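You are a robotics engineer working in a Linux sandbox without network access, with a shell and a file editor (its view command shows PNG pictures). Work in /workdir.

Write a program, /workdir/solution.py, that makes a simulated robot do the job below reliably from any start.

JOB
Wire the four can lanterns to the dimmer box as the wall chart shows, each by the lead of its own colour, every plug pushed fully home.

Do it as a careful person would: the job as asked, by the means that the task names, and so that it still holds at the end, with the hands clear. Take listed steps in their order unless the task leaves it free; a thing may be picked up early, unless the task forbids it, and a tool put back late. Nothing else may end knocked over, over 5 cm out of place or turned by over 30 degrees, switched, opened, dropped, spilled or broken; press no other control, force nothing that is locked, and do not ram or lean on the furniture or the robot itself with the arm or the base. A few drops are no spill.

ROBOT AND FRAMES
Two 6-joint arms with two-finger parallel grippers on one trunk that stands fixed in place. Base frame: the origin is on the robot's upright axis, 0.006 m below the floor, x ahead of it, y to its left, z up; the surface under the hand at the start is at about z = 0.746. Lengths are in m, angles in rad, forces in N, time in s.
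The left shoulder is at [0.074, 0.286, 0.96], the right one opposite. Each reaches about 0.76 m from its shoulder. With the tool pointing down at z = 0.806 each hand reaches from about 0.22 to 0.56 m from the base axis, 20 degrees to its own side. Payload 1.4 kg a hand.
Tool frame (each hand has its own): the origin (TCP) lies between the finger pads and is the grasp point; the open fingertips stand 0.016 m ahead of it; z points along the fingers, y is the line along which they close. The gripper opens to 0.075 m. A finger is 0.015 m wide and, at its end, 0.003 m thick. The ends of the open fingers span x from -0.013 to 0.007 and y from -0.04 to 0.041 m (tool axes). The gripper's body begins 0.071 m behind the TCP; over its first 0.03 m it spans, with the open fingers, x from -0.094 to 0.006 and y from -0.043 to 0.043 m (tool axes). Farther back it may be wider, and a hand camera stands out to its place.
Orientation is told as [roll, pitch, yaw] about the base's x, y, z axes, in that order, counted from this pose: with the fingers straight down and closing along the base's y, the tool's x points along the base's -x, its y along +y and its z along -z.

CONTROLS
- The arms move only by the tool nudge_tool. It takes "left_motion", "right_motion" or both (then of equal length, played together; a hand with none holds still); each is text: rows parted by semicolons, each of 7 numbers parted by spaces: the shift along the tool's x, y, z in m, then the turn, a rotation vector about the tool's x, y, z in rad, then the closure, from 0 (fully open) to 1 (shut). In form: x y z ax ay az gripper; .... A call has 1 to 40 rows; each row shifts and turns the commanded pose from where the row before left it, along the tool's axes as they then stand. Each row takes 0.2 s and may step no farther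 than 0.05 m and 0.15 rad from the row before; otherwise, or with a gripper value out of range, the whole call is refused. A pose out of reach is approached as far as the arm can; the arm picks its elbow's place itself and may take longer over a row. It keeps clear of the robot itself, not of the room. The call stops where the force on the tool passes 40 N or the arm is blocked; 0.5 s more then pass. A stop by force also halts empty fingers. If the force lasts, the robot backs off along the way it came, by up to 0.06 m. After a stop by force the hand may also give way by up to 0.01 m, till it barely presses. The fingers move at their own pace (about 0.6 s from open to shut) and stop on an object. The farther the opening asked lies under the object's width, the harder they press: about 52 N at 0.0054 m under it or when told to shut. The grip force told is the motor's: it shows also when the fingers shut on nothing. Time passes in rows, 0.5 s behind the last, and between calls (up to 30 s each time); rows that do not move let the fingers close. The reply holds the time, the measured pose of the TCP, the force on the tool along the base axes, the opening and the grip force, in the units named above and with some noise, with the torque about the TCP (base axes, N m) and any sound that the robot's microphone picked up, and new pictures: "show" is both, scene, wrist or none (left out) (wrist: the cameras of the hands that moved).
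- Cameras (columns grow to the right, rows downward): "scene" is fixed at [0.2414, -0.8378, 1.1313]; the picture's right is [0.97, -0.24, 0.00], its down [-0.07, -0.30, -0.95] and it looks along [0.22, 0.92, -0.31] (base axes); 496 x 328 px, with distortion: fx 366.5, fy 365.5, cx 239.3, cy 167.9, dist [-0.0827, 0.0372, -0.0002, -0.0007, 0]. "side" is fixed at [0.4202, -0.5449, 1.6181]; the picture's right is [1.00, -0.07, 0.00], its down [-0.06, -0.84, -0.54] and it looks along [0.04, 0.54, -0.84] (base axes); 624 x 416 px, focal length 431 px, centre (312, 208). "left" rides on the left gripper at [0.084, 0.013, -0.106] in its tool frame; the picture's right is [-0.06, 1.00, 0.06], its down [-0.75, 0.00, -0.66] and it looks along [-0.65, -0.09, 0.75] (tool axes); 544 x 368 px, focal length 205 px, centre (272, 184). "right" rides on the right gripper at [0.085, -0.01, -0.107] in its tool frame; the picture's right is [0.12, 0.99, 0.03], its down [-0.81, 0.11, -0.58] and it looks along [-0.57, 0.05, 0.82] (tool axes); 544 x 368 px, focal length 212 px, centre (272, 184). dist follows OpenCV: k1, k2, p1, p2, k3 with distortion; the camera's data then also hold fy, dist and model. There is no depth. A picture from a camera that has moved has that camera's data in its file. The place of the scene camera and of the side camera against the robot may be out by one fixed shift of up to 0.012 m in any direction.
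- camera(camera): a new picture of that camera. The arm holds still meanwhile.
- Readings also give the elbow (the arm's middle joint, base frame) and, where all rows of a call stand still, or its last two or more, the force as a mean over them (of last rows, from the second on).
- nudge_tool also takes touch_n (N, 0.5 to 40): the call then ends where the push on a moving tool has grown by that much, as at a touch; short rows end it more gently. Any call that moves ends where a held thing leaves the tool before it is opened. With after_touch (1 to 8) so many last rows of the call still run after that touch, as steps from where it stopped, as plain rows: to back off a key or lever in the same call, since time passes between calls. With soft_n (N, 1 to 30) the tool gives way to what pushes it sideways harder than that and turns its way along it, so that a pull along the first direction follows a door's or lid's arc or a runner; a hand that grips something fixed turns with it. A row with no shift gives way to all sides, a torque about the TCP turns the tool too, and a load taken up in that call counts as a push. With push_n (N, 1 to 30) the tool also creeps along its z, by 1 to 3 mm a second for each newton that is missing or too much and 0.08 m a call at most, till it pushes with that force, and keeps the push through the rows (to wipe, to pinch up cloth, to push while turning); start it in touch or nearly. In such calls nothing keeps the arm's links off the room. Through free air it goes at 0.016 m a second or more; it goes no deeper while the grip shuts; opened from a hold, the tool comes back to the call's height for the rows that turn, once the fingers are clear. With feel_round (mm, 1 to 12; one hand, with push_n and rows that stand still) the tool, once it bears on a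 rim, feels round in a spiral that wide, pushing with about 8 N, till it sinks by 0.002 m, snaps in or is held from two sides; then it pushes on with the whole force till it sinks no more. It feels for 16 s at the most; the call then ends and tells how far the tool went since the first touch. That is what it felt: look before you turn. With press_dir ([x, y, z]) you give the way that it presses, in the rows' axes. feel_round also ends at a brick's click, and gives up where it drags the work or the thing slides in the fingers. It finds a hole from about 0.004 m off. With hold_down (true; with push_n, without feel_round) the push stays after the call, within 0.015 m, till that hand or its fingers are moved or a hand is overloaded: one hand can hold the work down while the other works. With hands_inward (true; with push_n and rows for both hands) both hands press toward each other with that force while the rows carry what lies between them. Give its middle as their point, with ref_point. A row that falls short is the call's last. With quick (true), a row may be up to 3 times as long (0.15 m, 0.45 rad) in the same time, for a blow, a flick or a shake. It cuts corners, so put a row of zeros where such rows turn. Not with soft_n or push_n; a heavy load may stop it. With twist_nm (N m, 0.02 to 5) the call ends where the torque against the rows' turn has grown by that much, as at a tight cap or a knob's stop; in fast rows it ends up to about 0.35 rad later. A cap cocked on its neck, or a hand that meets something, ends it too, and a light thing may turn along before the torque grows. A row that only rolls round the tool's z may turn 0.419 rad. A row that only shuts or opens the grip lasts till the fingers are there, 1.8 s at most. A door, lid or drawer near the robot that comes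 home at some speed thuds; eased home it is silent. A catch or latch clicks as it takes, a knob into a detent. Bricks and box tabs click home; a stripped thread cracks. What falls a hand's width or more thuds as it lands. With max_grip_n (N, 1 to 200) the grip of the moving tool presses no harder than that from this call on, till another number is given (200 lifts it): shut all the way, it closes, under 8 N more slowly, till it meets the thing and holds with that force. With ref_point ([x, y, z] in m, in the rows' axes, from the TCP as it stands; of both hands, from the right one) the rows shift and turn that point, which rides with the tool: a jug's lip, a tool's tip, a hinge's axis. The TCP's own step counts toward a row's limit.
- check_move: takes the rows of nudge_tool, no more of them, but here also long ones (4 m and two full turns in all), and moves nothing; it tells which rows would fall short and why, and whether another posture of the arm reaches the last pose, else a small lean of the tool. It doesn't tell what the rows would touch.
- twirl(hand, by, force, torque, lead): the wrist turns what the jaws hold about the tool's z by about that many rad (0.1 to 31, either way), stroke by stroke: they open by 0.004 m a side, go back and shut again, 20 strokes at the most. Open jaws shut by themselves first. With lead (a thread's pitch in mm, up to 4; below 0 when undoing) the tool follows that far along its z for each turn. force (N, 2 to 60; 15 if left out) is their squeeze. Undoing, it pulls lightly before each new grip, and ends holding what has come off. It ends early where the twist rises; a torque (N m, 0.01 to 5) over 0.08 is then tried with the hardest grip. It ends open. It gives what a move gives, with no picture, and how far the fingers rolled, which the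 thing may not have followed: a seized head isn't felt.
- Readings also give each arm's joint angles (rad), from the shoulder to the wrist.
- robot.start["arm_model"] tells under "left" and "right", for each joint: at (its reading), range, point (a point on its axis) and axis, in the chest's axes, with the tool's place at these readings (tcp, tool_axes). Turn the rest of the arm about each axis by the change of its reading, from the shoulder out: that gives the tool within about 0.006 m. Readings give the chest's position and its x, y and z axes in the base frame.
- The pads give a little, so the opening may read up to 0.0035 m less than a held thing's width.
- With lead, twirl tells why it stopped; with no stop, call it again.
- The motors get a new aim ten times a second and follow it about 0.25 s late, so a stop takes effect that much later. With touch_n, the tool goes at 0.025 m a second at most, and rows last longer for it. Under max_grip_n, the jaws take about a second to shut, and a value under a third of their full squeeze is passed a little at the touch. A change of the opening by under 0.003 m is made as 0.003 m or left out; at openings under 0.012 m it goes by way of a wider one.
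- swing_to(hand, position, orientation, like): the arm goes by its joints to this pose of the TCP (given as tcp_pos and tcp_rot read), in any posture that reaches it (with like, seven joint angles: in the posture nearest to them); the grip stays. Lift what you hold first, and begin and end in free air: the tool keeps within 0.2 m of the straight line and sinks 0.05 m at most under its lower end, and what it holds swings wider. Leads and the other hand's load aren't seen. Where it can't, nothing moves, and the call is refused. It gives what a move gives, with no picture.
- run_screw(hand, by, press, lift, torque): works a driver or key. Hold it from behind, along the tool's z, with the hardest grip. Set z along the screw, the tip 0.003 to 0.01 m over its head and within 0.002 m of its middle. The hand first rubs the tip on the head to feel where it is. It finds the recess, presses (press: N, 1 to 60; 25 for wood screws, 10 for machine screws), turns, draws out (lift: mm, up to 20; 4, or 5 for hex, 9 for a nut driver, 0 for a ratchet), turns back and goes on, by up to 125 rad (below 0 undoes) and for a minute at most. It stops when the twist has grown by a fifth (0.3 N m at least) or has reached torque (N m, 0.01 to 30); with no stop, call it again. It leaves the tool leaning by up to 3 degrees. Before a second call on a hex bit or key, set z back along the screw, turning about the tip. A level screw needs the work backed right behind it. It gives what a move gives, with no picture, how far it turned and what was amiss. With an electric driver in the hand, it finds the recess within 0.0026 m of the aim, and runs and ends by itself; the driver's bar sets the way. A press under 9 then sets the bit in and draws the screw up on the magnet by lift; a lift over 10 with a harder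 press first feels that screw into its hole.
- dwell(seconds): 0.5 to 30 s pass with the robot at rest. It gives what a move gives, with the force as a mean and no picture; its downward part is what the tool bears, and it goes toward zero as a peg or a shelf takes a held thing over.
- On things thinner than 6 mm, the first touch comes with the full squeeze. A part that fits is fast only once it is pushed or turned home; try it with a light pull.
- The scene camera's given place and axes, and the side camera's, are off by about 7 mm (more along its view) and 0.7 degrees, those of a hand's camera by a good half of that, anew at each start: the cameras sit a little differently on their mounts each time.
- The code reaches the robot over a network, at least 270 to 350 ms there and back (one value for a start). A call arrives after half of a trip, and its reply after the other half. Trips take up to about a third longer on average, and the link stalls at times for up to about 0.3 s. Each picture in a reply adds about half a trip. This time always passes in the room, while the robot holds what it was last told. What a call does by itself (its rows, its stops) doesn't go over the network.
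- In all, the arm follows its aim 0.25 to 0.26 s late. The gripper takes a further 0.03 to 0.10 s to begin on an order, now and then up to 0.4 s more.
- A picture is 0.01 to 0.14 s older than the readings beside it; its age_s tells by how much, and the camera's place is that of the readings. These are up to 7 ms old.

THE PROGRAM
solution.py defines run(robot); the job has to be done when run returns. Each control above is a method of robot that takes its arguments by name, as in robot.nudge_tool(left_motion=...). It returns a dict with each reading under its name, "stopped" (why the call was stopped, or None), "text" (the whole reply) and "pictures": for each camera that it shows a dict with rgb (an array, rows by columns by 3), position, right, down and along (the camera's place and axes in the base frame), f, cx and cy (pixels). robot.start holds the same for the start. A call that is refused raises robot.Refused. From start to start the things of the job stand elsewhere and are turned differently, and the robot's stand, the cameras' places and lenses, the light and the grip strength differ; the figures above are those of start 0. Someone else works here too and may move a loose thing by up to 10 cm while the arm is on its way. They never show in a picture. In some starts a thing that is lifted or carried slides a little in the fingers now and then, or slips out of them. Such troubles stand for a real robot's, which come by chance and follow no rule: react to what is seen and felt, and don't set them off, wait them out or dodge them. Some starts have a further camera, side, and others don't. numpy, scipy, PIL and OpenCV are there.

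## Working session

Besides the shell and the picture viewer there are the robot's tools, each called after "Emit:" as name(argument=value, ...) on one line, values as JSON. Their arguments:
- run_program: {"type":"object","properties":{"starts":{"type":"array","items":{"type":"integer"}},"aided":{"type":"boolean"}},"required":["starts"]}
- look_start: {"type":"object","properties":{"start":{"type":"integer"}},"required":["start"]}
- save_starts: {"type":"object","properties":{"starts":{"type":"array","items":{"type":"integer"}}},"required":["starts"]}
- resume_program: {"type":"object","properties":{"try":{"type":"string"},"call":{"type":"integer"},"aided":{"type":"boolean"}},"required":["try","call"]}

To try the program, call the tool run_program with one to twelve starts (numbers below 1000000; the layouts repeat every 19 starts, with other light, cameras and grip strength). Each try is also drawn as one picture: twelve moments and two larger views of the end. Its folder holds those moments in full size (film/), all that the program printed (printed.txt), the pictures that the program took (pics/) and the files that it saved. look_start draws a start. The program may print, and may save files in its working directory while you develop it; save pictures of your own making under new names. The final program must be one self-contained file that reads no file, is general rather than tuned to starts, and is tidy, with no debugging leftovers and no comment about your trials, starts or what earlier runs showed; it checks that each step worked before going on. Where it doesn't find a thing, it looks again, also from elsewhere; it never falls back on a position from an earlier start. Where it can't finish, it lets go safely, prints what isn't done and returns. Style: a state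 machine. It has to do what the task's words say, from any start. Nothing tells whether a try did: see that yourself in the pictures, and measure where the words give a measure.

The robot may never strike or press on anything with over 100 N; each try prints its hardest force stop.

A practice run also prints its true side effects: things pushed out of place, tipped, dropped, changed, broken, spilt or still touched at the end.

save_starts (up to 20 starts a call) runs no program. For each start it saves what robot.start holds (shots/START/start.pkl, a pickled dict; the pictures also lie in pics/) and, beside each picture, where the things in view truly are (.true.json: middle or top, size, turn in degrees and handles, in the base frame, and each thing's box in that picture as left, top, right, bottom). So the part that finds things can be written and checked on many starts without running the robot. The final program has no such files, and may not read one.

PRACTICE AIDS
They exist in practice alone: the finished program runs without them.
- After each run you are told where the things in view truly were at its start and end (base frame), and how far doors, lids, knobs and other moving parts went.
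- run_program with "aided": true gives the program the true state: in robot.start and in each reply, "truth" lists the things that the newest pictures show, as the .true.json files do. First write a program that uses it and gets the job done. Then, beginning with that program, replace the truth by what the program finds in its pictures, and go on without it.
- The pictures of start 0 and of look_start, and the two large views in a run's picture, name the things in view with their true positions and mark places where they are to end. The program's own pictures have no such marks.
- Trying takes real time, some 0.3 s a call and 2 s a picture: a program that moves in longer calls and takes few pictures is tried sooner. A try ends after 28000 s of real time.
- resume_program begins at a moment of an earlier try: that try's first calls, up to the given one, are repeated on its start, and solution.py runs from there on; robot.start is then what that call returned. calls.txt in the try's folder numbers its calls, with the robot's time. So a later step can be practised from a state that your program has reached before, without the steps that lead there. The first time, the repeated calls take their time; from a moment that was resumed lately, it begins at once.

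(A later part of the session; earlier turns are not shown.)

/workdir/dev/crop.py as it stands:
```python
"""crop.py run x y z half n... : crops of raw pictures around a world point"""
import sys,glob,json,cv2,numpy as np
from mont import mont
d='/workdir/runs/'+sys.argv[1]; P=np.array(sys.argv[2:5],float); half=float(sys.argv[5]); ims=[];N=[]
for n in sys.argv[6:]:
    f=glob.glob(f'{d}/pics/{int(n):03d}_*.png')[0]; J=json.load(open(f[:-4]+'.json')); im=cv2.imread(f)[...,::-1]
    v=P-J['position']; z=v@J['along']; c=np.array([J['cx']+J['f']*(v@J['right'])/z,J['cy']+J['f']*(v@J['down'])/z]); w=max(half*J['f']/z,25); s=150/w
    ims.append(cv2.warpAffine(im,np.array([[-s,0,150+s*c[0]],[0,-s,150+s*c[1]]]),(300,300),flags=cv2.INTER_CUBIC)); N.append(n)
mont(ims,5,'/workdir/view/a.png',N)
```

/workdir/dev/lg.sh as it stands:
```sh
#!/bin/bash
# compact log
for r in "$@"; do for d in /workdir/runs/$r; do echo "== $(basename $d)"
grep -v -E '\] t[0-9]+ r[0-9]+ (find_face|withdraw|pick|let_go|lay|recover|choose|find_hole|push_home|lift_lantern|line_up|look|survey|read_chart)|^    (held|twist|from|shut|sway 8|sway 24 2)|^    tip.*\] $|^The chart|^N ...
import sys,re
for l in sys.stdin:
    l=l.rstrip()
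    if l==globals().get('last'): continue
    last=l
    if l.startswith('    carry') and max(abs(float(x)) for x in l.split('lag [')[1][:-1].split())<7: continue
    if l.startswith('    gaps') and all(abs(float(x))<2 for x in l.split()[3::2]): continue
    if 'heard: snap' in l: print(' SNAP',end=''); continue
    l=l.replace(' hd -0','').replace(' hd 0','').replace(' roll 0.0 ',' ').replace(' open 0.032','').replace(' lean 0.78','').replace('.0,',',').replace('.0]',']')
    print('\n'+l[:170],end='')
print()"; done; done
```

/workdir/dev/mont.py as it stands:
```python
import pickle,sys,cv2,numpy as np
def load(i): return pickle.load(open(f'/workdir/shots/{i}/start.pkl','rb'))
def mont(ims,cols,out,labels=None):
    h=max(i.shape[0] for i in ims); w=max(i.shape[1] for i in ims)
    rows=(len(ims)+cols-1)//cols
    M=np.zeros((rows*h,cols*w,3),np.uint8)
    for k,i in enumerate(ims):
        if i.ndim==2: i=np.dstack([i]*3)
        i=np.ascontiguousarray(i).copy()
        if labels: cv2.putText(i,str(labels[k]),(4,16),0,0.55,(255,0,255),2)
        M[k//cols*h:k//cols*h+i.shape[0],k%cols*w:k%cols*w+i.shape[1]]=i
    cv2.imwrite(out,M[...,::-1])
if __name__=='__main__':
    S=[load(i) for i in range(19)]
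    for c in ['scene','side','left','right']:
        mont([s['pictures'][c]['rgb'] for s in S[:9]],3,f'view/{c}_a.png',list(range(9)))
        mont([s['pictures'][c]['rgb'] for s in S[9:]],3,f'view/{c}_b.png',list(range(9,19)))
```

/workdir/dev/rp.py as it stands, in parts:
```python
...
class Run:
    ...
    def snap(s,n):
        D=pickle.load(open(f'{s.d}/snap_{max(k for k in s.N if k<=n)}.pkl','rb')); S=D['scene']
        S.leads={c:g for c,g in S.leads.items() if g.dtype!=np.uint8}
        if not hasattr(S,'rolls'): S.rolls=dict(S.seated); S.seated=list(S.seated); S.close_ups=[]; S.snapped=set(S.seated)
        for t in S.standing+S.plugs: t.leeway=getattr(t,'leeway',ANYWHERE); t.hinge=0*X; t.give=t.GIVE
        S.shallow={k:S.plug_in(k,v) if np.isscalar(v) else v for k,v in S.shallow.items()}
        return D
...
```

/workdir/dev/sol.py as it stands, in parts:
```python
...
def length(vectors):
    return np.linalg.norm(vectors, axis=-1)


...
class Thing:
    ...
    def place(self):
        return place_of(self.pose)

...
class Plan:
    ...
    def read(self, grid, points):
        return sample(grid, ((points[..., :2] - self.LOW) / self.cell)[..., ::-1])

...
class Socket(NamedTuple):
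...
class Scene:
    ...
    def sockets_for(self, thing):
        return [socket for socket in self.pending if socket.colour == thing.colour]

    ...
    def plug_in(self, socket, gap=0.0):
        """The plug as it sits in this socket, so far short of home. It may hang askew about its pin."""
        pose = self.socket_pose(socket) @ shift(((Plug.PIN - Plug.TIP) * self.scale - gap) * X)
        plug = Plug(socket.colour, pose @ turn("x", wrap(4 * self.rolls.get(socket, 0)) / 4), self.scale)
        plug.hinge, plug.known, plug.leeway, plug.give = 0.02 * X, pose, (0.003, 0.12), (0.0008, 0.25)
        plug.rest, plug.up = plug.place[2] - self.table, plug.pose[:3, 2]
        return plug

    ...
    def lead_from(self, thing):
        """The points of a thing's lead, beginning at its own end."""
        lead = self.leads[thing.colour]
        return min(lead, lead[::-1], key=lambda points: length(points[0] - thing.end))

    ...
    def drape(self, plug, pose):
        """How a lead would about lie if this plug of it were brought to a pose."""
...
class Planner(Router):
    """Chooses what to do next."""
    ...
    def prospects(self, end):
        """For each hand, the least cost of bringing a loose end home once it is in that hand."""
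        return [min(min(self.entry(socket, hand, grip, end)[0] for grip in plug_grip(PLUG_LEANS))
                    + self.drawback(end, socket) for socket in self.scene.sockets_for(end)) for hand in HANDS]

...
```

View /workdir/runs/074_start1532/film.png

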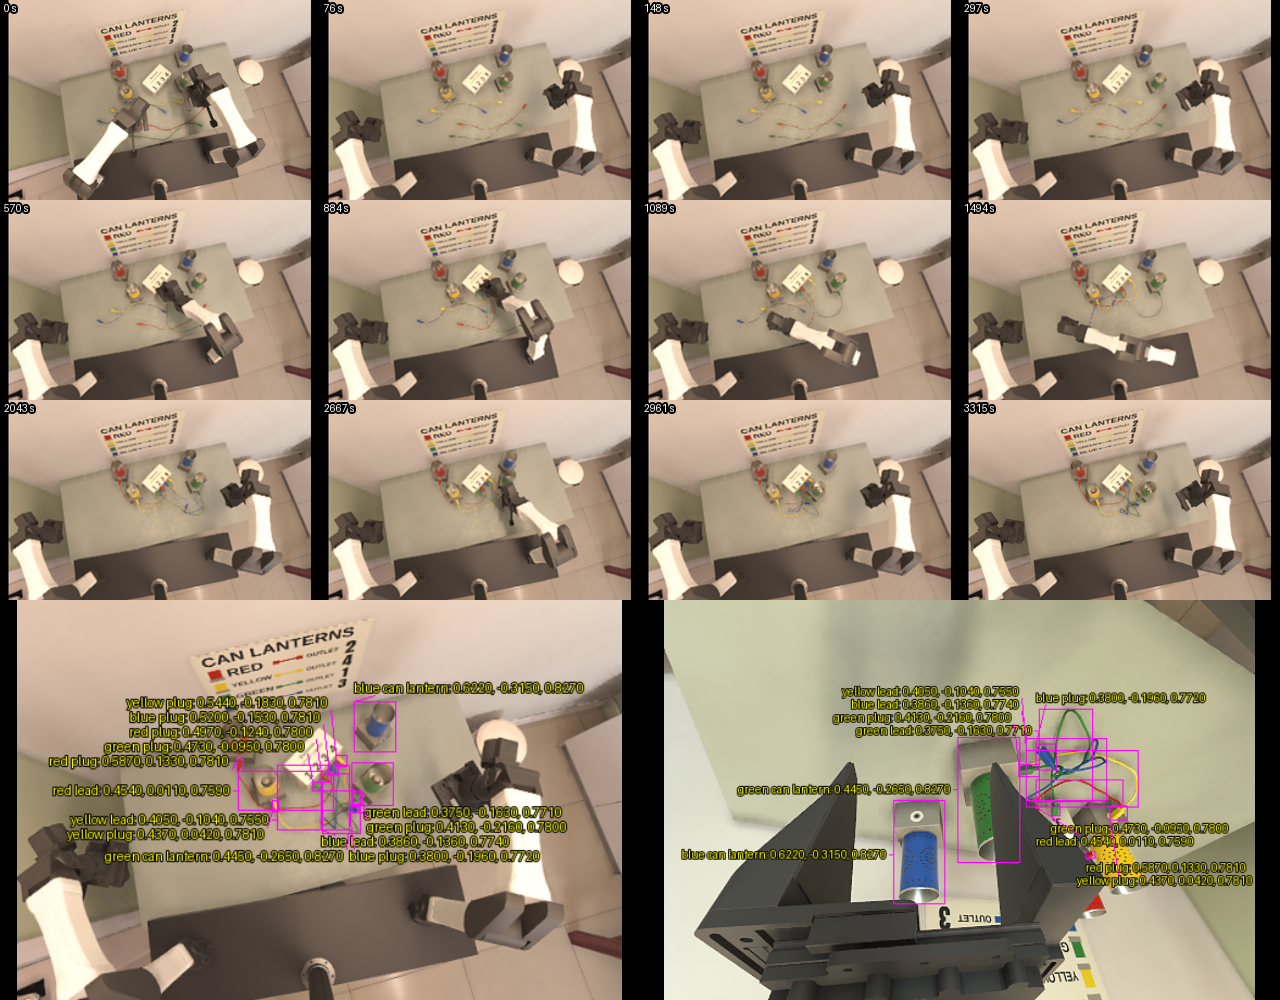

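```bash
cd /workdir; ls -d runs/*_start{12,202,392,582,772,962,1152} 2>/dev/null; for r in runs/05*_start{392,582,772} runs/06*_start962; do [ -d $r ] && bash dev/lg.sh $(basename $r) | grep -v '^    gaps\|update\|sway\|carry' | cut -c1-130; done; grep -n swing runs/074_start1532/calls.txt | awk '{print $1,$2}' | cut -d: -f2 | awk 'NR%2==0' | tr '\n' ';'
```

```text
runs/023_start202
runs/036_start202
runs/037_start202
runs/050_start202
runs/052_start582
runs/055_start772
runs/061_start962
runs/072_start1152
== 052_start582

 => 58 left yellow lantern [501  82] 9 -> ([501, 37], 9) cost 7.12 lean 0.80 hd -90 open 0.075
 => 84 right green plug [243 105] 74 -> gB cost 1.11
 => 141 right green plug [ 470 -110] 37 -> gB cost 0.30 lean 0.86 open 0.022
[141] t420 r780 regrip SNAP
 => 165 right green plug [ 221 -340] -87 -> gL cost 0.51 lean 0.70 SNAP
 => 209 right green lantern [ 506 -273] 10 -> ([636, -13], 58) cost 2.90 lean 1.00 hd -45 open 0.075
 => 249 right yellow plug [ 452 -226] -75 -> yB cost -0.07 SNAP
 => 293 right red plug [ 332 -383] -49 -> rB cost 1.23 SNAP
    plugs 6 rybb of rygbb
 => 348 left red plug [304  43] 63 -> rL cost 1.66 lean 0.70 open 0.034 skew [ 0.   0.  -0.2]
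LINE_UP: the green lantern has been moved
 => 409 right yellow plug [425 129] 78 -> yL cost 1.41 open 0.021 skew [-0.3  0.   0. ] SNAP
 => 450 left red plug [508 240] 51 -> rL cost 1.69
LINE_UP: the green lantern has been moved
 => 502 left blue plug [371 290] 57 -> ([360, 240], 92) cost 2.07 lean 0.50
 => 529 right blue plug [359 244] 52 -> bB cost 0.96 lean 0.86 SNAP
 => 574 right blue piece [390 -48] -0 -> ([320, -100], 3) cost 2.22 lean 0.20
 => 601 right blue plug [376 -80] 43 -> bL cost 1.95 SNAP
 => 643 left red plug [516 218] 47 -> rL cost 0.76
LINE_UP: the green lantern has been moved
 => 695 left red plug [518 219] 49 -> rL cost 0.91
LINE_UP: the green lantern has been moved
 => 747 left red plug [515 237] 51 -> rL cost 1.07
LINE_UP: the green lantern has been moved
 => 799 left red plug [517 219] 48 -> rL cost 1.21
LINE_UP: the green lantern has been moved
 => 851 left red plug [517 218] 46 -> rL cost 1.36
LINE_UP: the green lantern has been moved
 => 903 left red plug [516 218] 48 -> rL cost 1.51
LINE_UP: the green lantern has been moved
 => 955 left red plug [518 219] 47 -> rL cost 1.66
LINE_UP: the green lantern has been moved
[1007] t2753 r3852 finish
== 055_start772

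 => 58 left yellow lantern [500  82] 9 -> ([500, 37], 9) cost 7.29 lean 0.80 hd -90 open 0.075
 => 98 right green lantern [ 500 -276] 11 -> ([530, -321], 11) cost 6.43 lean 0.80 hd -60 open 0.075
 => 124 right blue lantern [ 662 -317] 4 -> ([647, -347], 28) cost 2.36 lean 1.15 hd 30 open 0.075
 => 164 right green plug [242 105] 74 -> gB cost 1.10 SNAP
 => 212 right green plug [ 218 -341] -88 -> gL cost 1.48 lean 0.70 SNAP
 => 263 right yellow plug [ 389 -233] -116 -> ([340, -440], -98) cost 2.04 lean 0.20 hd 180
 => 304 right red plug [ 332 -383] -47 -> rB cost 1.35 open 0.021 SNAP
 => 352 right yellow plug [ 342 -444] -102 -> yB cost 1.43 roll -0.25 SNAP
 => 402 left yellow lantern [490  42] 2 -> ([520, 42], 2) cost 2.40 lean 0.80 hd -75 open 0.075
 => 428 left blue plug [371 290] 62 -> ([380, 240], 77) cost 2.94 lean 0.50
 => 463 right blue plug [372 267] 84 -> bB cost 3.14 lean 0.86 open 0.021 SNAP
 => 517 left blue piece [355 -75] -98 -> ([280, -60], -49) cost 2.60 lean 0.20 open 0.021
 => 553 left blue plug [ 334 -108] -78 -> ([500, 200], 28) cost 2.44 lean 0.50
 => 589 right yellow plug [431 -35] 31 -> yL cost -0.00 SNAP
 => 637 right blue plug [494 185] 36 -> bL cost 0.81 roll 0.25
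LINE_UP: something holds the right hand back
 => 692 right blue plug [481 196] 42 -> bL cost 0.89 roll 0.25 SNAP
 => 765 right green lantern [ 523 -323] 11 -> ([523, -293], 11) cost 1.45 lean 0.80 hd -60 open 0.075
 => 791 right green lantern [ 513 -297] 9 -> ([528, -297], 9) cost 1.88 lean 0.80 hd -60 open 0.075
 => 817 right red plug [303  43] 64 -> ([400, 200], 41) cost 1.69 lean 0.50
 => 860 right green lantern [ 518 -299] 8 -> ([533, -299], 8) cost 2.38 lean 0.80 hd -60 open 0.075
 => 886 right green lantern [ 525 -300] 8 -> ([525, -300], -16) cost 2.96 lean 0.80 hd -30 open 0.075
 => 912 left red plug [403 186] 74 -> rL cost 0.64 open 0.034 skew [ 0.   0.  -0.2] SNAP
[958] t2325 r2548 finish
All four lanterns are wired.
== 061_start962

 => 58 left yellow lantern [501  83] 9 -> ([501, 38], 9) cost 7.71 lean 0.80 hd -90 open 0.075
 => 84 right green lantern [ 501 -276] 11 -> ([531, -321], 11) cost 6.56 lean 0.80 hd -60 open 0.075
 => 110 right blue lantern [ 667 -318] 4 -> ([652, -348], 28) cost 2.24 lean 1.15 hd 30 open 0.075
 => 136 right green plug [243 106] 75 -> gB cost 1.10 SNAP
 => 185 right green plug [ 220 -342] -88 -> gL cost 1.31 lean 0.70
 => 252 right green plug [ 477 -331] 13 -> gL cost 0.31 lean 0.86 open 0.022
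[252] t654 r703 regrip SNAP
 => 286 right yellow plug [ 390 -233] -117 -> ([380, -440], -89) cost 1.98 lean 0.20 hd 180
 => 326 right red plug [ 332 -382] -49 -> rB cost 1.24 SNAP
 => 374 right yellow plug [ 382 -442] -89 -> yB cost 1.53 roll -0.25 SNAP
 => 427 left yellow lantern [491  42] 9 -> ([506, 42], 9) cost 2.01 lean 0.80 hd -90 open 0.075
 => 453 left blue plug [371 291] 65 -> ([380, 240], 78) cost 2.69 lean 0.50
 => 488 right blue plug [374 266] 69 -> bB cost 2.61 lean 0.86 open 0.034 skew [0.  0.  0.4] SNAP
 => 542 right blue plug [ 344 -162] -83 -> bL cost 1.29 lean 0.70 roll 0.25 open 0.034 skew [0.  0.  0.4] SNAP
 => 601 right yellow plug [432  -6] 70 -> yL cost 0.08 SNAP
 => 651 left red plug [304  43] 64 -> rL cost 1.15 lean 0.70 roll -0.25 open 0.034 skew [ 0.   0.  -0.2] SNAP
[701] t1740 r2181 finish
All four lanterns are wired.
5 9.6;58 149.0;84 219.3;110 290.9;136 361.9;201 539.6;233 614.9;274 700.4;325 824.4;375 948.0;428 1073.4;463 1151.4;515 1276.8;563 1394.0;600 1475.1;654 1604.5;663 1622.4;705 1734.1;717 1759.7;756 1865.4;761 1877.9;789 1958.3;827 2044.1;848 2086.8;895 2212.1;921 2280.3;961 2391.8;968 2407.4;1004 2502.2;1015 2525.4;1054 2631.4;1063 2654.0;1103 2756.6;1153 2885.6;1204 3017.8;1230 3083.3;1256 3148.7;1284 3230.5;1312 3311.9;
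```

```bash
cd /workdir/dev && cat > story.py <<'E'
"""story.py run [first last] : top views from the right hand's second overview at each look"""
import sys,glob,json,cv2,numpy as np
from mont import mont
d='/workdir/runs/'+sys.argv[1]; ims=[];N=[]
lo,hi=(int(x) for x in sys.argv[2:4]) if len(sys.argv)>3 else (0,1e9)
hand=sys.argv[4] if len(sys.argv)>4 else 'right'; sg=-1 if hand=='right' else 1
for f in sorted(glob.glob(f'{d}/pics/*_{hand}.json'),key=lambda f:int(f.split('/')[-1].split('_')[0])):
    J=json.load(open(f)); n=int(f.split('/')[-1].split('_')[0]); p=np.array(J['position'])
    if lo<=n<=hi and np.linalg.norm(p-(.18,sg*.22,1.075))<.035:
        im=cv2.imread(f[:-5]+'.png')[...,::-1]
        x,y=np.mgrid[.72:.2:-.0019,.26+.16*(sg>0):-.46+.16*(sg>0):-.0019]; v=np.dstack([x,y,0*x+.755])-p; z=v@J['along']
        ims.append(cv2.remap(im,np.float32(J['cx']+J['f']*(v@J['right'])/z),np.float32(J['cy']+J['f']*(v@J['down'])/z),cv2.INTER_CUBIC)); N.append(n)
print(N); mont(ims,4,'/workdir/view/a.png',N)
E
python3 story.py 074_start1532 100 900
```

```text
[103, 127, 157, 215, 265, 309, 363, 415, 471, 507, 567, 611, 655, 705, 743, 795, 835, 882]
```

View /workdir/view/a.png

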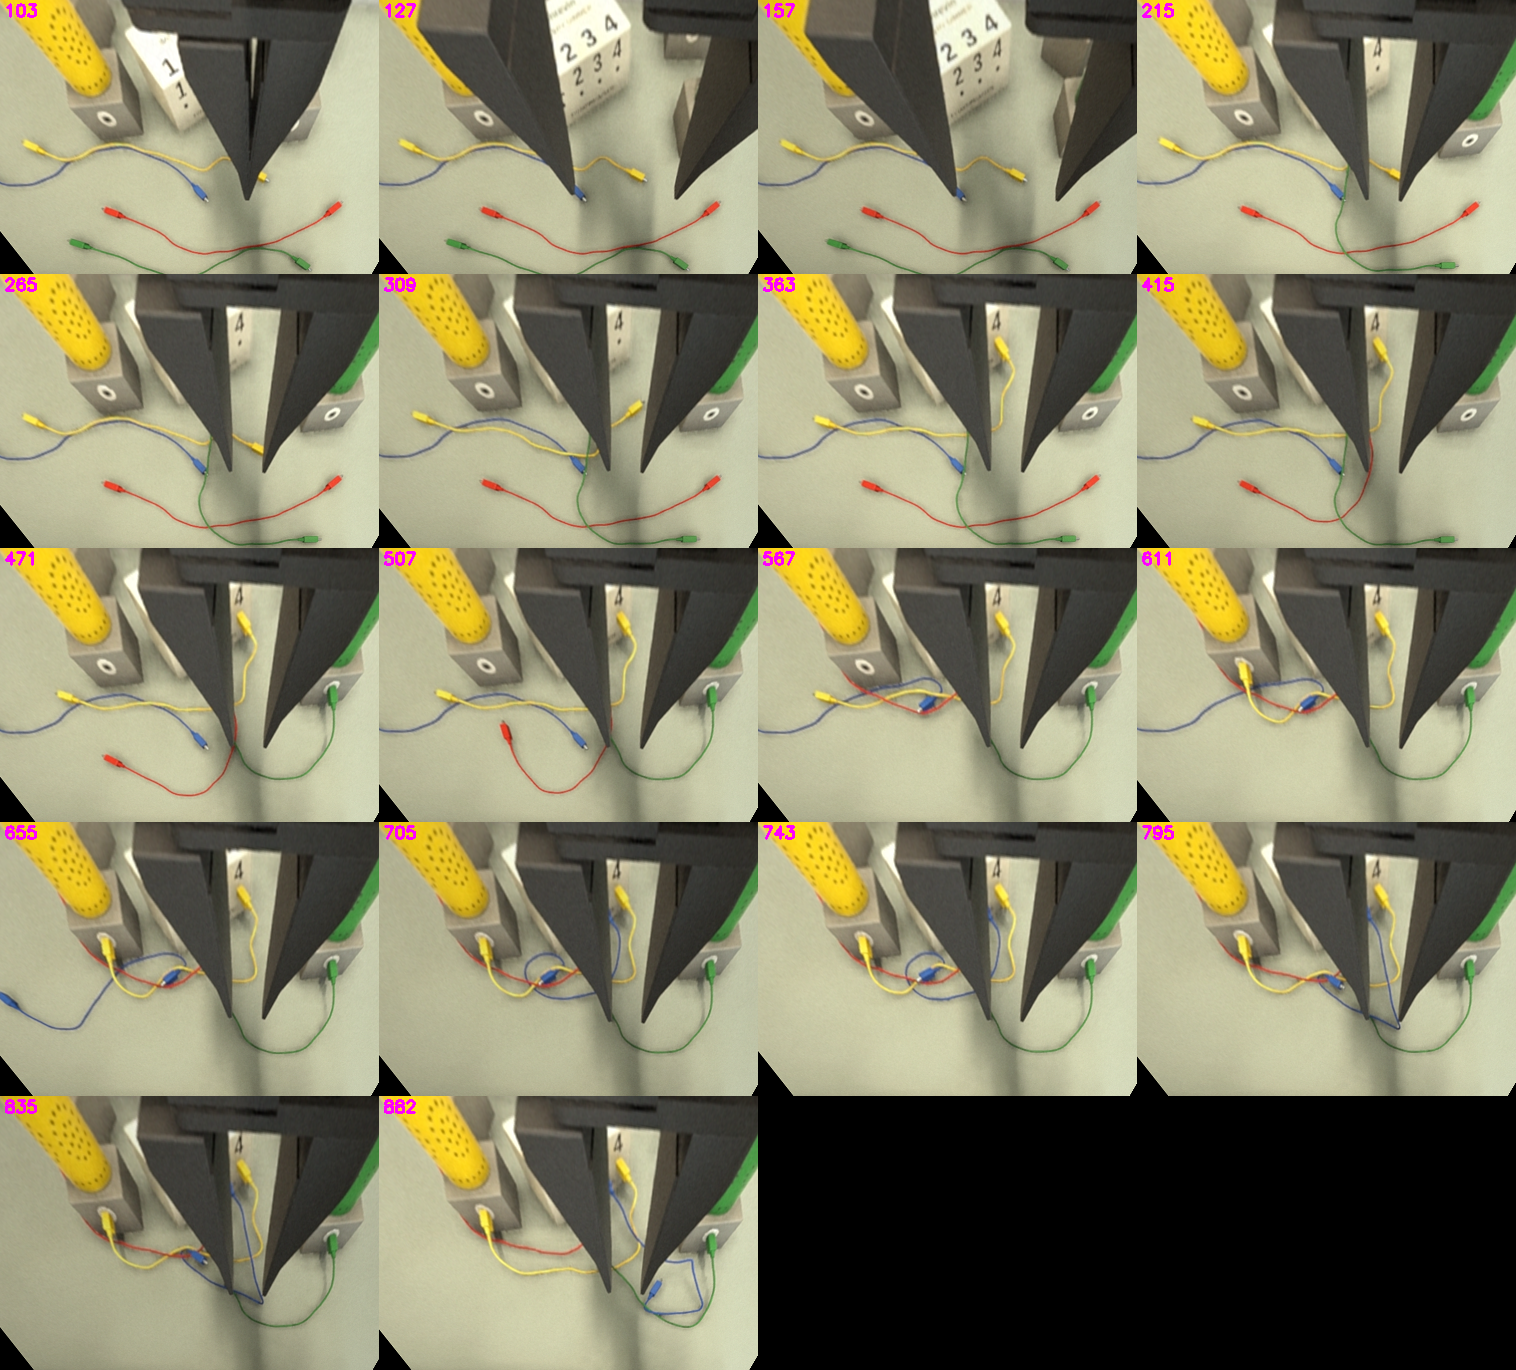

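```bash
cd /workdir/dev && python3 - <<'E'
import sys,glob,json,cv2,numpy as np
from mont import mont
d='/workdir/runs/074_start1532'; out=[]
for f in sorted(glob.glob(f'{d}/pics/*_left.json'),key=lambda f:int(f.split('/')[-1].split('_')[0])):
    J=json.load(open(f)); n=int(f.split('/')[-1].split('_')[0])
    if 835<n<900: print(n,np.round(J['position'],2))
for f in sorted(glob.glob(f'{d}/pics/*_right.json'),key=lambda f:int(f.split('/')[-1].split('_')[0])):
    J=json.load(open(f)); n=int(f.split('/')[-1].split('_')[0])
    if 830<n<900: print(n,'R',np.round(J['position'],2))
    if n>830 and np.linalg.norm(np.array(J['position'])-(.42,-.34,1.07))<.04: out.append(n)
print(*out); open('/tmp/ns','w').write(' '.join(map(str,out)))
E
python3 crop.py 074_start1532 0.43 -0.2 0.76 0.2 $(cat /tmp/ns)
```

```text
848 [0.34 0.38 1.12]
851 [0.34 0.17 1.12]
853 [0.23 0.16 0.95]
888 [0.18 0.23 1.08]
890 [0.44 0.35 1.07]
892 [0.21 0.48 1.08]
835 R [ 0.18 -0.2   1.07]
837 R [ 0.43 -0.33  1.06]
839 R [ 0.21 -0.46  1.07]
841 R [ 0.34 -0.35  1.11]
843 R [ 0.33 -0.14  1.11]
845 R [ 0.22 -0.13  0.94]
859 R [ 0.32 -0.24  0.9 ]
882 R [ 0.18 -0.2   1.07]
884 R [ 0.43 -0.33  1.06]
886 R [ 0.21 -0.46  1.07]
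898 R [ 0.24 -0.19  0.83]
837 884 939 980 1007 1051 1102 1152 1203 1260 1295 1322 1342 1364
```

View /workdir/view/a.png

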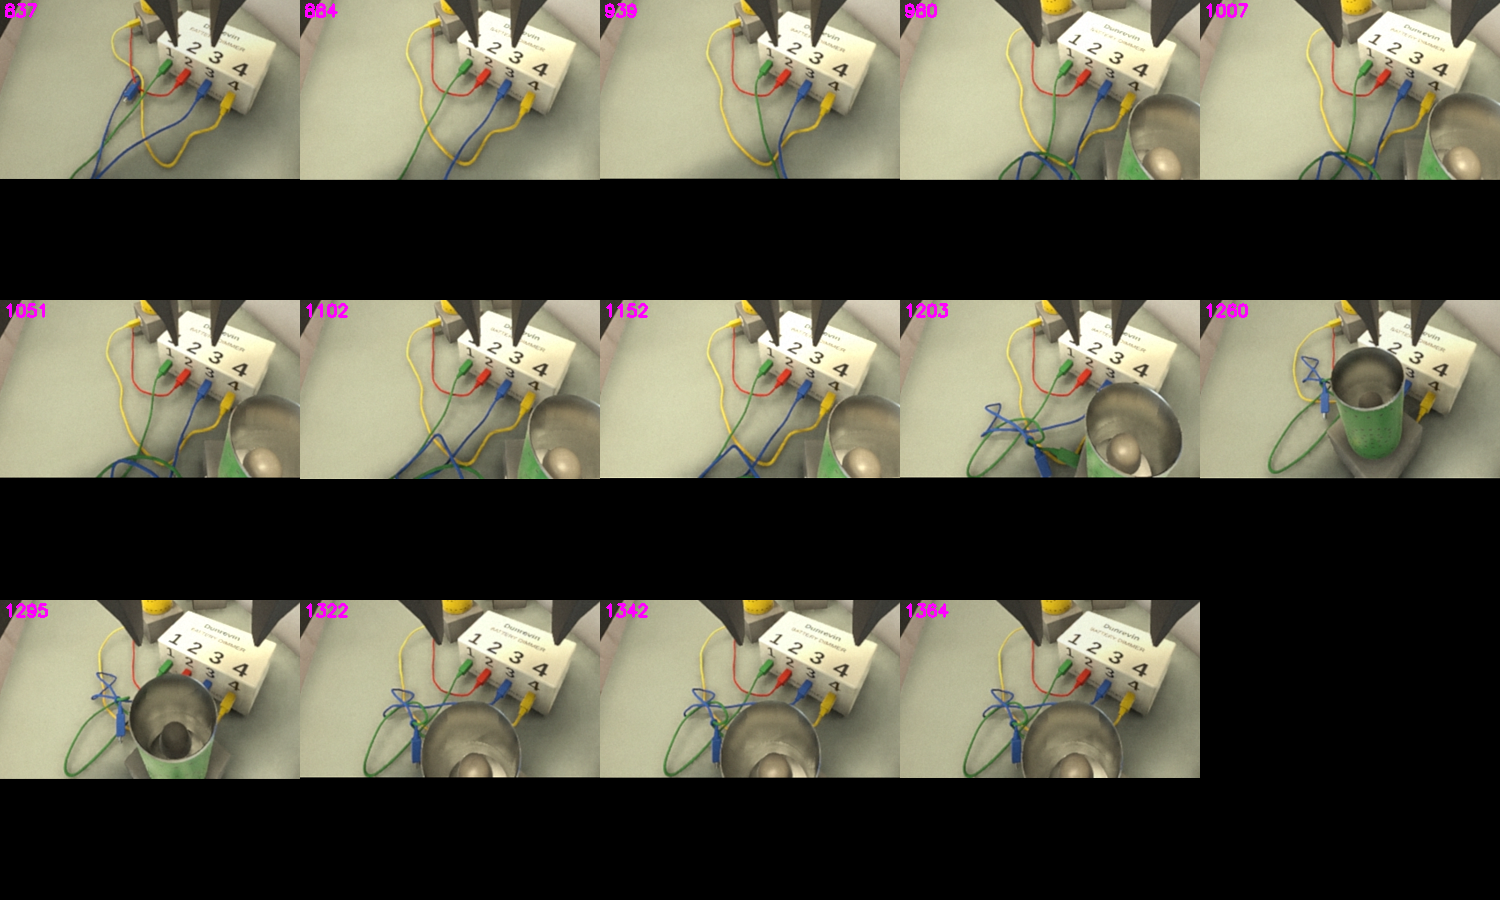

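```bash
cd /workdir/dev && cat rp.py | head -40; cat > t_bury.py <<'E'
from rp import *
import sys,re,glob,os,pickle
from multiprocessing import Pool
def one(d):
    name=os.path.basename(d); R=Run(name); txt=open(d+'/out.txt').read(); out=[]
    E=re.findall(r' => (\d+) (\w+) (\w+) (\w+) \[ *(-?\d+) +(-?\d+)\] (-?\d+) -> (\S+)',txt)
    for i,(n,hand,col,kind,x,y,h,to) in enumerate(E):
        if kind!='plug' or to[0]=='(': continue
        D=R.snap(int(n)); S=D['scene']; P=Planner(S); P.failures=D['planner']['failures']; P.used=D['planner']['used']
        c=[p for p in S.plugs if p.colour==col and length(p.place[:2]*1000-(int(x),int(y)))<5]
        if not c: continue
        so=Socket(col,to[1]=='B'); home=S.plug_in(so); curve=np.vstack([home.place,S.drape(c[0],home.pose)])
        poly=np.float32(np.vstack([curve,S.lead_from(c[0])[::-1]])[:,:2])
        for p in S.plugs:
            if p.colour==col: continue
            g=length((curve-p.place)[:,:2]).min(); ins=cv2.pointPolygonTest(poly,tuple(map(float,p.place[:2])),False)>0
            if g<.04 or ins and len(S.sockets_for(c[0]))==1:
                later=[(k[0:2] if k!='plug' else '')+('>'+t if t[0]!='(' else 'S') for _,_,cc,k,_,_,_,t in E[i+1:] if cc==p.colour and k!='lantern']
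                alt=[f(p) for f in (P.plugging,P.staging)]
                out.append(f"{name[:3]}_{name[9:]} {n} {to}{3-len(S.sockets_for(c[0]))} over {p.colour[0]}{3-len(S.sockets_for(p))} {np.round(p.place[:2]*1000).astype(int)} {np.degrees(p.heading):.0f} gap {g*1000:.0f}{' IN' if ins else ''} alt {[a and round(float(a.cost),1) for a in alt]} pr {min(P.prospects(p)):.1f} later {' '.join(later)}")
    return out
for o in Pool(2).imap(one,sorted(sum((glob.glob(f'/workdir/runs/{r}_*') for r in ('055','061','072')),[]))):
    for l in o: print(l,flush=True)
E
OMP_NUM_THREADS=1 timeout 550 python3 t_bury.py
```

```text
"""replay helpers: views and snapshots of a run"""
import os; os.path.exists("/workdir/view/a.png") and os.remove("/workdir/view/a.png")
from sol import *
import glob,json,pickle
from mont import mont
np.set_printoptions(precision=1,suppress=True,linewidth=200)
class Run:
    def __init__(s,name):
        s.d=d=glob.glob('/workdir/runs/'+name)[0]
        C=[int(l.split()[0]) for l in open(d+'/calls.txt') if 'camera' in l and l[0].isdigit()]
        F=sorted([f for f in glob.glob(d+'/pics/*.png') if '/000_' not in f],key=lambda f:int(f.split('/')[-1].split('_')[0]))
        s.mv=pickle.load(open(d+'/moves.pkl','rb'))
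        if os.path.exists(d+'/truth.pkl'): C=sorted(pickle.load(open(d+'/truth.pkl','rb'))) # OFF
        s.M=dict(zip(C[::-1],F[::-1])); s.N=sorted(int(f.split('_')[-1][:-4]) for f in glob.glob(d+'/snap_*.pkl'))
    def snap(s,n):
        D=pickle.load(open(f'{s.d}/snap_{max(k for k in s.N if k<=n)}.pkl','rb')); S=D['scene']
        S.leads={c:g for c,g in S.leads.items() if g.dtype!=np.uint8}
        if not hasattr(S,'rolls'): S.rolls=dict(S.seated); S.seated=list(S.seated); S.close_ups=[]; S.snapped=set(S.seated)
        for t in S.standing+S.plugs: t.leeway=getattr(t,'leeway',ANYWHERE); t.hinge=0*X; t.give=t.GIVE
        S.shallow={k:S.plug_in(k,v) if np.isscalar(v) else v for k,v in S.shallow.items()}
        return D
    def view(s,n,S=None,opening=None):
        f=s.M[n]; h=f.split('_')[-1][:-4]; J=json.load(open(f[:-4]+'.json')); J['rgb']=cv2.imread(f)[...,::-1]
        if not hasattr(s,'mv'): s.mv=pickle.load(open(s.d+'/moves.pkl','rb'))
        q={m[0]:m[4] for m in s.mv if m[1]<=n}; o=[x for x in HANDS if x!=h][0]
        opening=opening or [m[6] for m in s.mv if m[1]<=n and m[0]==h][-1]
        v=View(J,h,q[h],opening,arm_hulls(o,q[o]+S.offsets[o],0.02,S.mounts[o]) if S and o in q else [])
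        return S.set_camera(v) if S else v
def overlay(v,things,z=6,w=30,c=None,pts=()):
    c=np.round(v.project(apply(v.tool,0.012*Z)) if c is None else c).astype(int); lo=c-w
    im=cv2.resize(np.clip(v.image,0,255).astype(np.uint8)[lo[1]:lo[1]+2*w,lo[0]:lo[0]+2*w],None,fx=z,fy=z,interpolation=cv2.INTER_CUBIC)
    px=lambda p:tuple(np.round((p-lo+.5)*z-.5).astype(int).tolist())
    for t in things:
        C=np.array(list(itertools.product((-1,1),repeat=3)))
        for a,b in itertools.combinations(C,2):
            if (a!=b).sum()==1: cv2.line(im,*[px(v.project(apply(t.frame,x*Plug.HALF))) for x in (a,b)],(255,0,255),1,cv2.LINE_AA)
        cv2.circle(im,px(v.project(apply(t.frame,Plug.TIP*X))),3,(0,255,255),-1)
    for p in pts: cv2.circle(im,px(p),2,(255,255,255),-1)
    return im[::-1,::-1]
def full(v,S,things=None,sight=(),z=1.0):
055_762 282 rL1 over y2 [389 181] 86 gap 28 alt [3.9, 3.8] pr 3.6 later >yL >yL >yL
055_762 335 yL2 over g1 [437  36] -48 gap 16 IN alt [2.8, 3.1] pr 2.4 later >gB >gL
055_762 564 yL2 over g1 [438  53] -49 gap 29 IN alt [1.9, 2.0] pr 0.3 later >gB >gL
055_763 576 gL2 over b2 [306 -99] -163 gap 52 IN alt [None, None] pr 0.5 later piS piS piS piS >bL
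055_764 626 rL2 over y2 [534   1] 109 gap 18 IN alt [None, 6.0] pr 0.3 later S
055_765 411 gL2 over b1 [ 494 -179] -82 gap 35 IN alt [None, 1.5] pr 0.2 later >bL >bB >bB S >bB >bB
055_766 558 gL2 over r2 [345 -89] -104 gap 85 IN alt [None, None] pr 0.2 later S >rB
055_767 183 yB2 over r1 [347  67] 93 gap 31 IN alt [7.1, 2.2] pr 1.5 later S >rL >rB
055_768 279 bL2 over r1 [ 464 -309] -56 gap 38 alt [2.3, 2.1] pr 2.0 later >rB S >rL
055_768 337 rB1 over y2 [425 110] 102 gap 22 alt [None, 1.8] pr 0.8 later >yL
055_770 149 bB2 over r1 [ 380 -150] -76 gap 32 alt [2.7, 2.5] pr 2.4 later >rB S >rL
055_772 212 gL2 over r1 [ 331 -382] -49 gap 36 alt [1.8, 1.6] pr 1.4 later >rB S >rL
055_772 463 bB1 over y2 [430  -9] 72 gap 27 IN alt [3.8, 3.9] pr 2.5 later >yL
055_776 451 rL2 over y2 [447 142] 121 gap 32 alt [3.1, 3.8] pr 1.9 later piS >yL
055_778 374 rL2 over y1 [ 421 -311] -124 gap 55 IN alt [None, 1.5] pr 0.3 later piS piS >yB S S S >yL
055_778 374 rL2 over b1 [ 394 -283] -75 gap 60 IN alt [1.2, 1.3] pr 1.1 later >bL >bB
055_778 482 bB2 over y1 [ 421 -310] -125 gap 7 alt [None, 2.4] pr 0.3 later piS piS >yB S S S >yL
061_951 346 gL2 over r1 [323  20] -84 gap 90 IN alt [None, None] pr 0.4 later >rB S S >rL
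061_951 346 gL2 over b1 [346 -29] -142 gap 85 IN alt [4.1, 1.1] pr 0.2 later >bB S >bL
061_959 58 gL1 over y1 [413 187] 32 gap 30 alt [0.8, 1.1] pr 0.6 later >yL >yB
061_961 135 yL1 over b2 [ 396 -174] -20 gap 35 alt [2.6, 2.5] pr 2.4 later >bL
061_962 488 bB1 over y2 [433  -6] 74 gap 36 IN alt [4.6, 4.8] pr 3.2 later >yL
061_963 214 rL1 over b2 [381  73] 92 gap 34 IN alt [None, None] pr 0.2 later >bB >bB >bB S >bB
061_963 269 rB2 over b2 [380  71] 86 gap 30 alt [1.9, 1.9] pr 0.3 later >bB >bB >bB S >bB
061_964 206 yB1 over r1 [420   1] 83 gap 15 alt [5.5, 5.1] pr 3.5 later >rB piS piS >rL
061_964 309 yL2 over r1 [418   4] 72 gap 35 alt [None, None] pr 0.6 later >rB piS piS >rL
061_968 281 rL2 over y1 [ 418 -316] -110 gap 76 IN alt [1.5, 1.1] pr 0.3 later >yB S >yL
061_968 281 rL2 over b1 [ 394 -281] -75 gap 72 IN alt [0.9, 1.1] pr 0.8 later >bL >bB
072_1150 137 bB2 over r1 [ 379 -150] -75 gap 18 alt [2.8, 2.7] pr 2.6 later >rB S >rL
072_1151 133 yL1 over b2 [ 397 -175] -20 gap 38 alt [2.6, 2.5] pr 2.4 later >bL
072_1152 185 yL1 over r1 [305  42] 71 gap 26 alt [2.3, 1.7] pr 1.4 later >rB >rL
072_1152 390 rL2 over b1 [ 351 -122] -133 gap 45 IN alt [None, 0.8] pr 0.2 later S >bL piS S >bB
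072_1152 580 yB2 over b2 [388  24] 78 gap 11 alt [None, None] pr 0.5 later piS S >bB
072_1153 386 gL1 over r2 [406  51] 178 gap 14 alt [None, 5.4] pr 0.2 later piS
072_1153 451 gB2 over r2 [405  52] 177 gap 5 alt [None, 5.2] pr 0.2 later piS
072_1154 206 yB1 over r1 [427   0] 81 gap 21 alt [4.5, 4.1] pr 3.5 later >rB S >rL
072_1154 312 yL2 over r1 [427   1] 77 gap 38 alt [1.6, 1.2] pr 0.4 later >rB S >rL
072_1156 147 bB2 over y1 [ 422 -226] -50 gap 38 alt [0.4, 0.7] pr 0.2 later >yB piS >yL
072_1156 498 rL2 over y2 [453 147] 114 gap 39 alt [2.0, 2.4] pr 0.1 later piS >yL
072_1158 251 gB1 over r2 [407  -2] -31 gap 40 IN alt [4.3, 2.3] pr 2.1 later S >rL
072_1335 269 yB2 over r1 [294 103] 126 gap 37 alt [5.5, 1.0] pr 0.3 later >rB S >rL
072_1336 495 gL2 over r2 [344 -92] -104 gap 87 IN alt [None, 2.4] pr 0.2 later S >rB
```

```bash
cd /workdir/dev && python3 - <<'E'
import sys,glob,json,cv2,numpy as np
d='/workdir/runs/074_start1532'; out=[]
for f in sorted(glob.glob(f'{d}/pics/*_*t.json'),key=lambda f:int(f.split('/')[-1].split('_')[0])):
    J=json.load(open(f)); n=int(f.split('/')[-1].split('_')[0]); p=np.array(J['position'])
    if 830<n<1270 and (np.linalg.norm(p-(.21,-.46,1.07))<.04 or p[2]<.93): out.append(n)
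print(*out); open('/tmp/ns','w').write(' '.join(map(str,out)))
E
python3 crop.py 074_start1532 0.43 -0.22 0.76 0.2 $(cat /tmp/ns)
```

```text
839 859 886 898 902 914 941 982 1009 1034 1053 1078 1104 1129 1154 1205 1263
```

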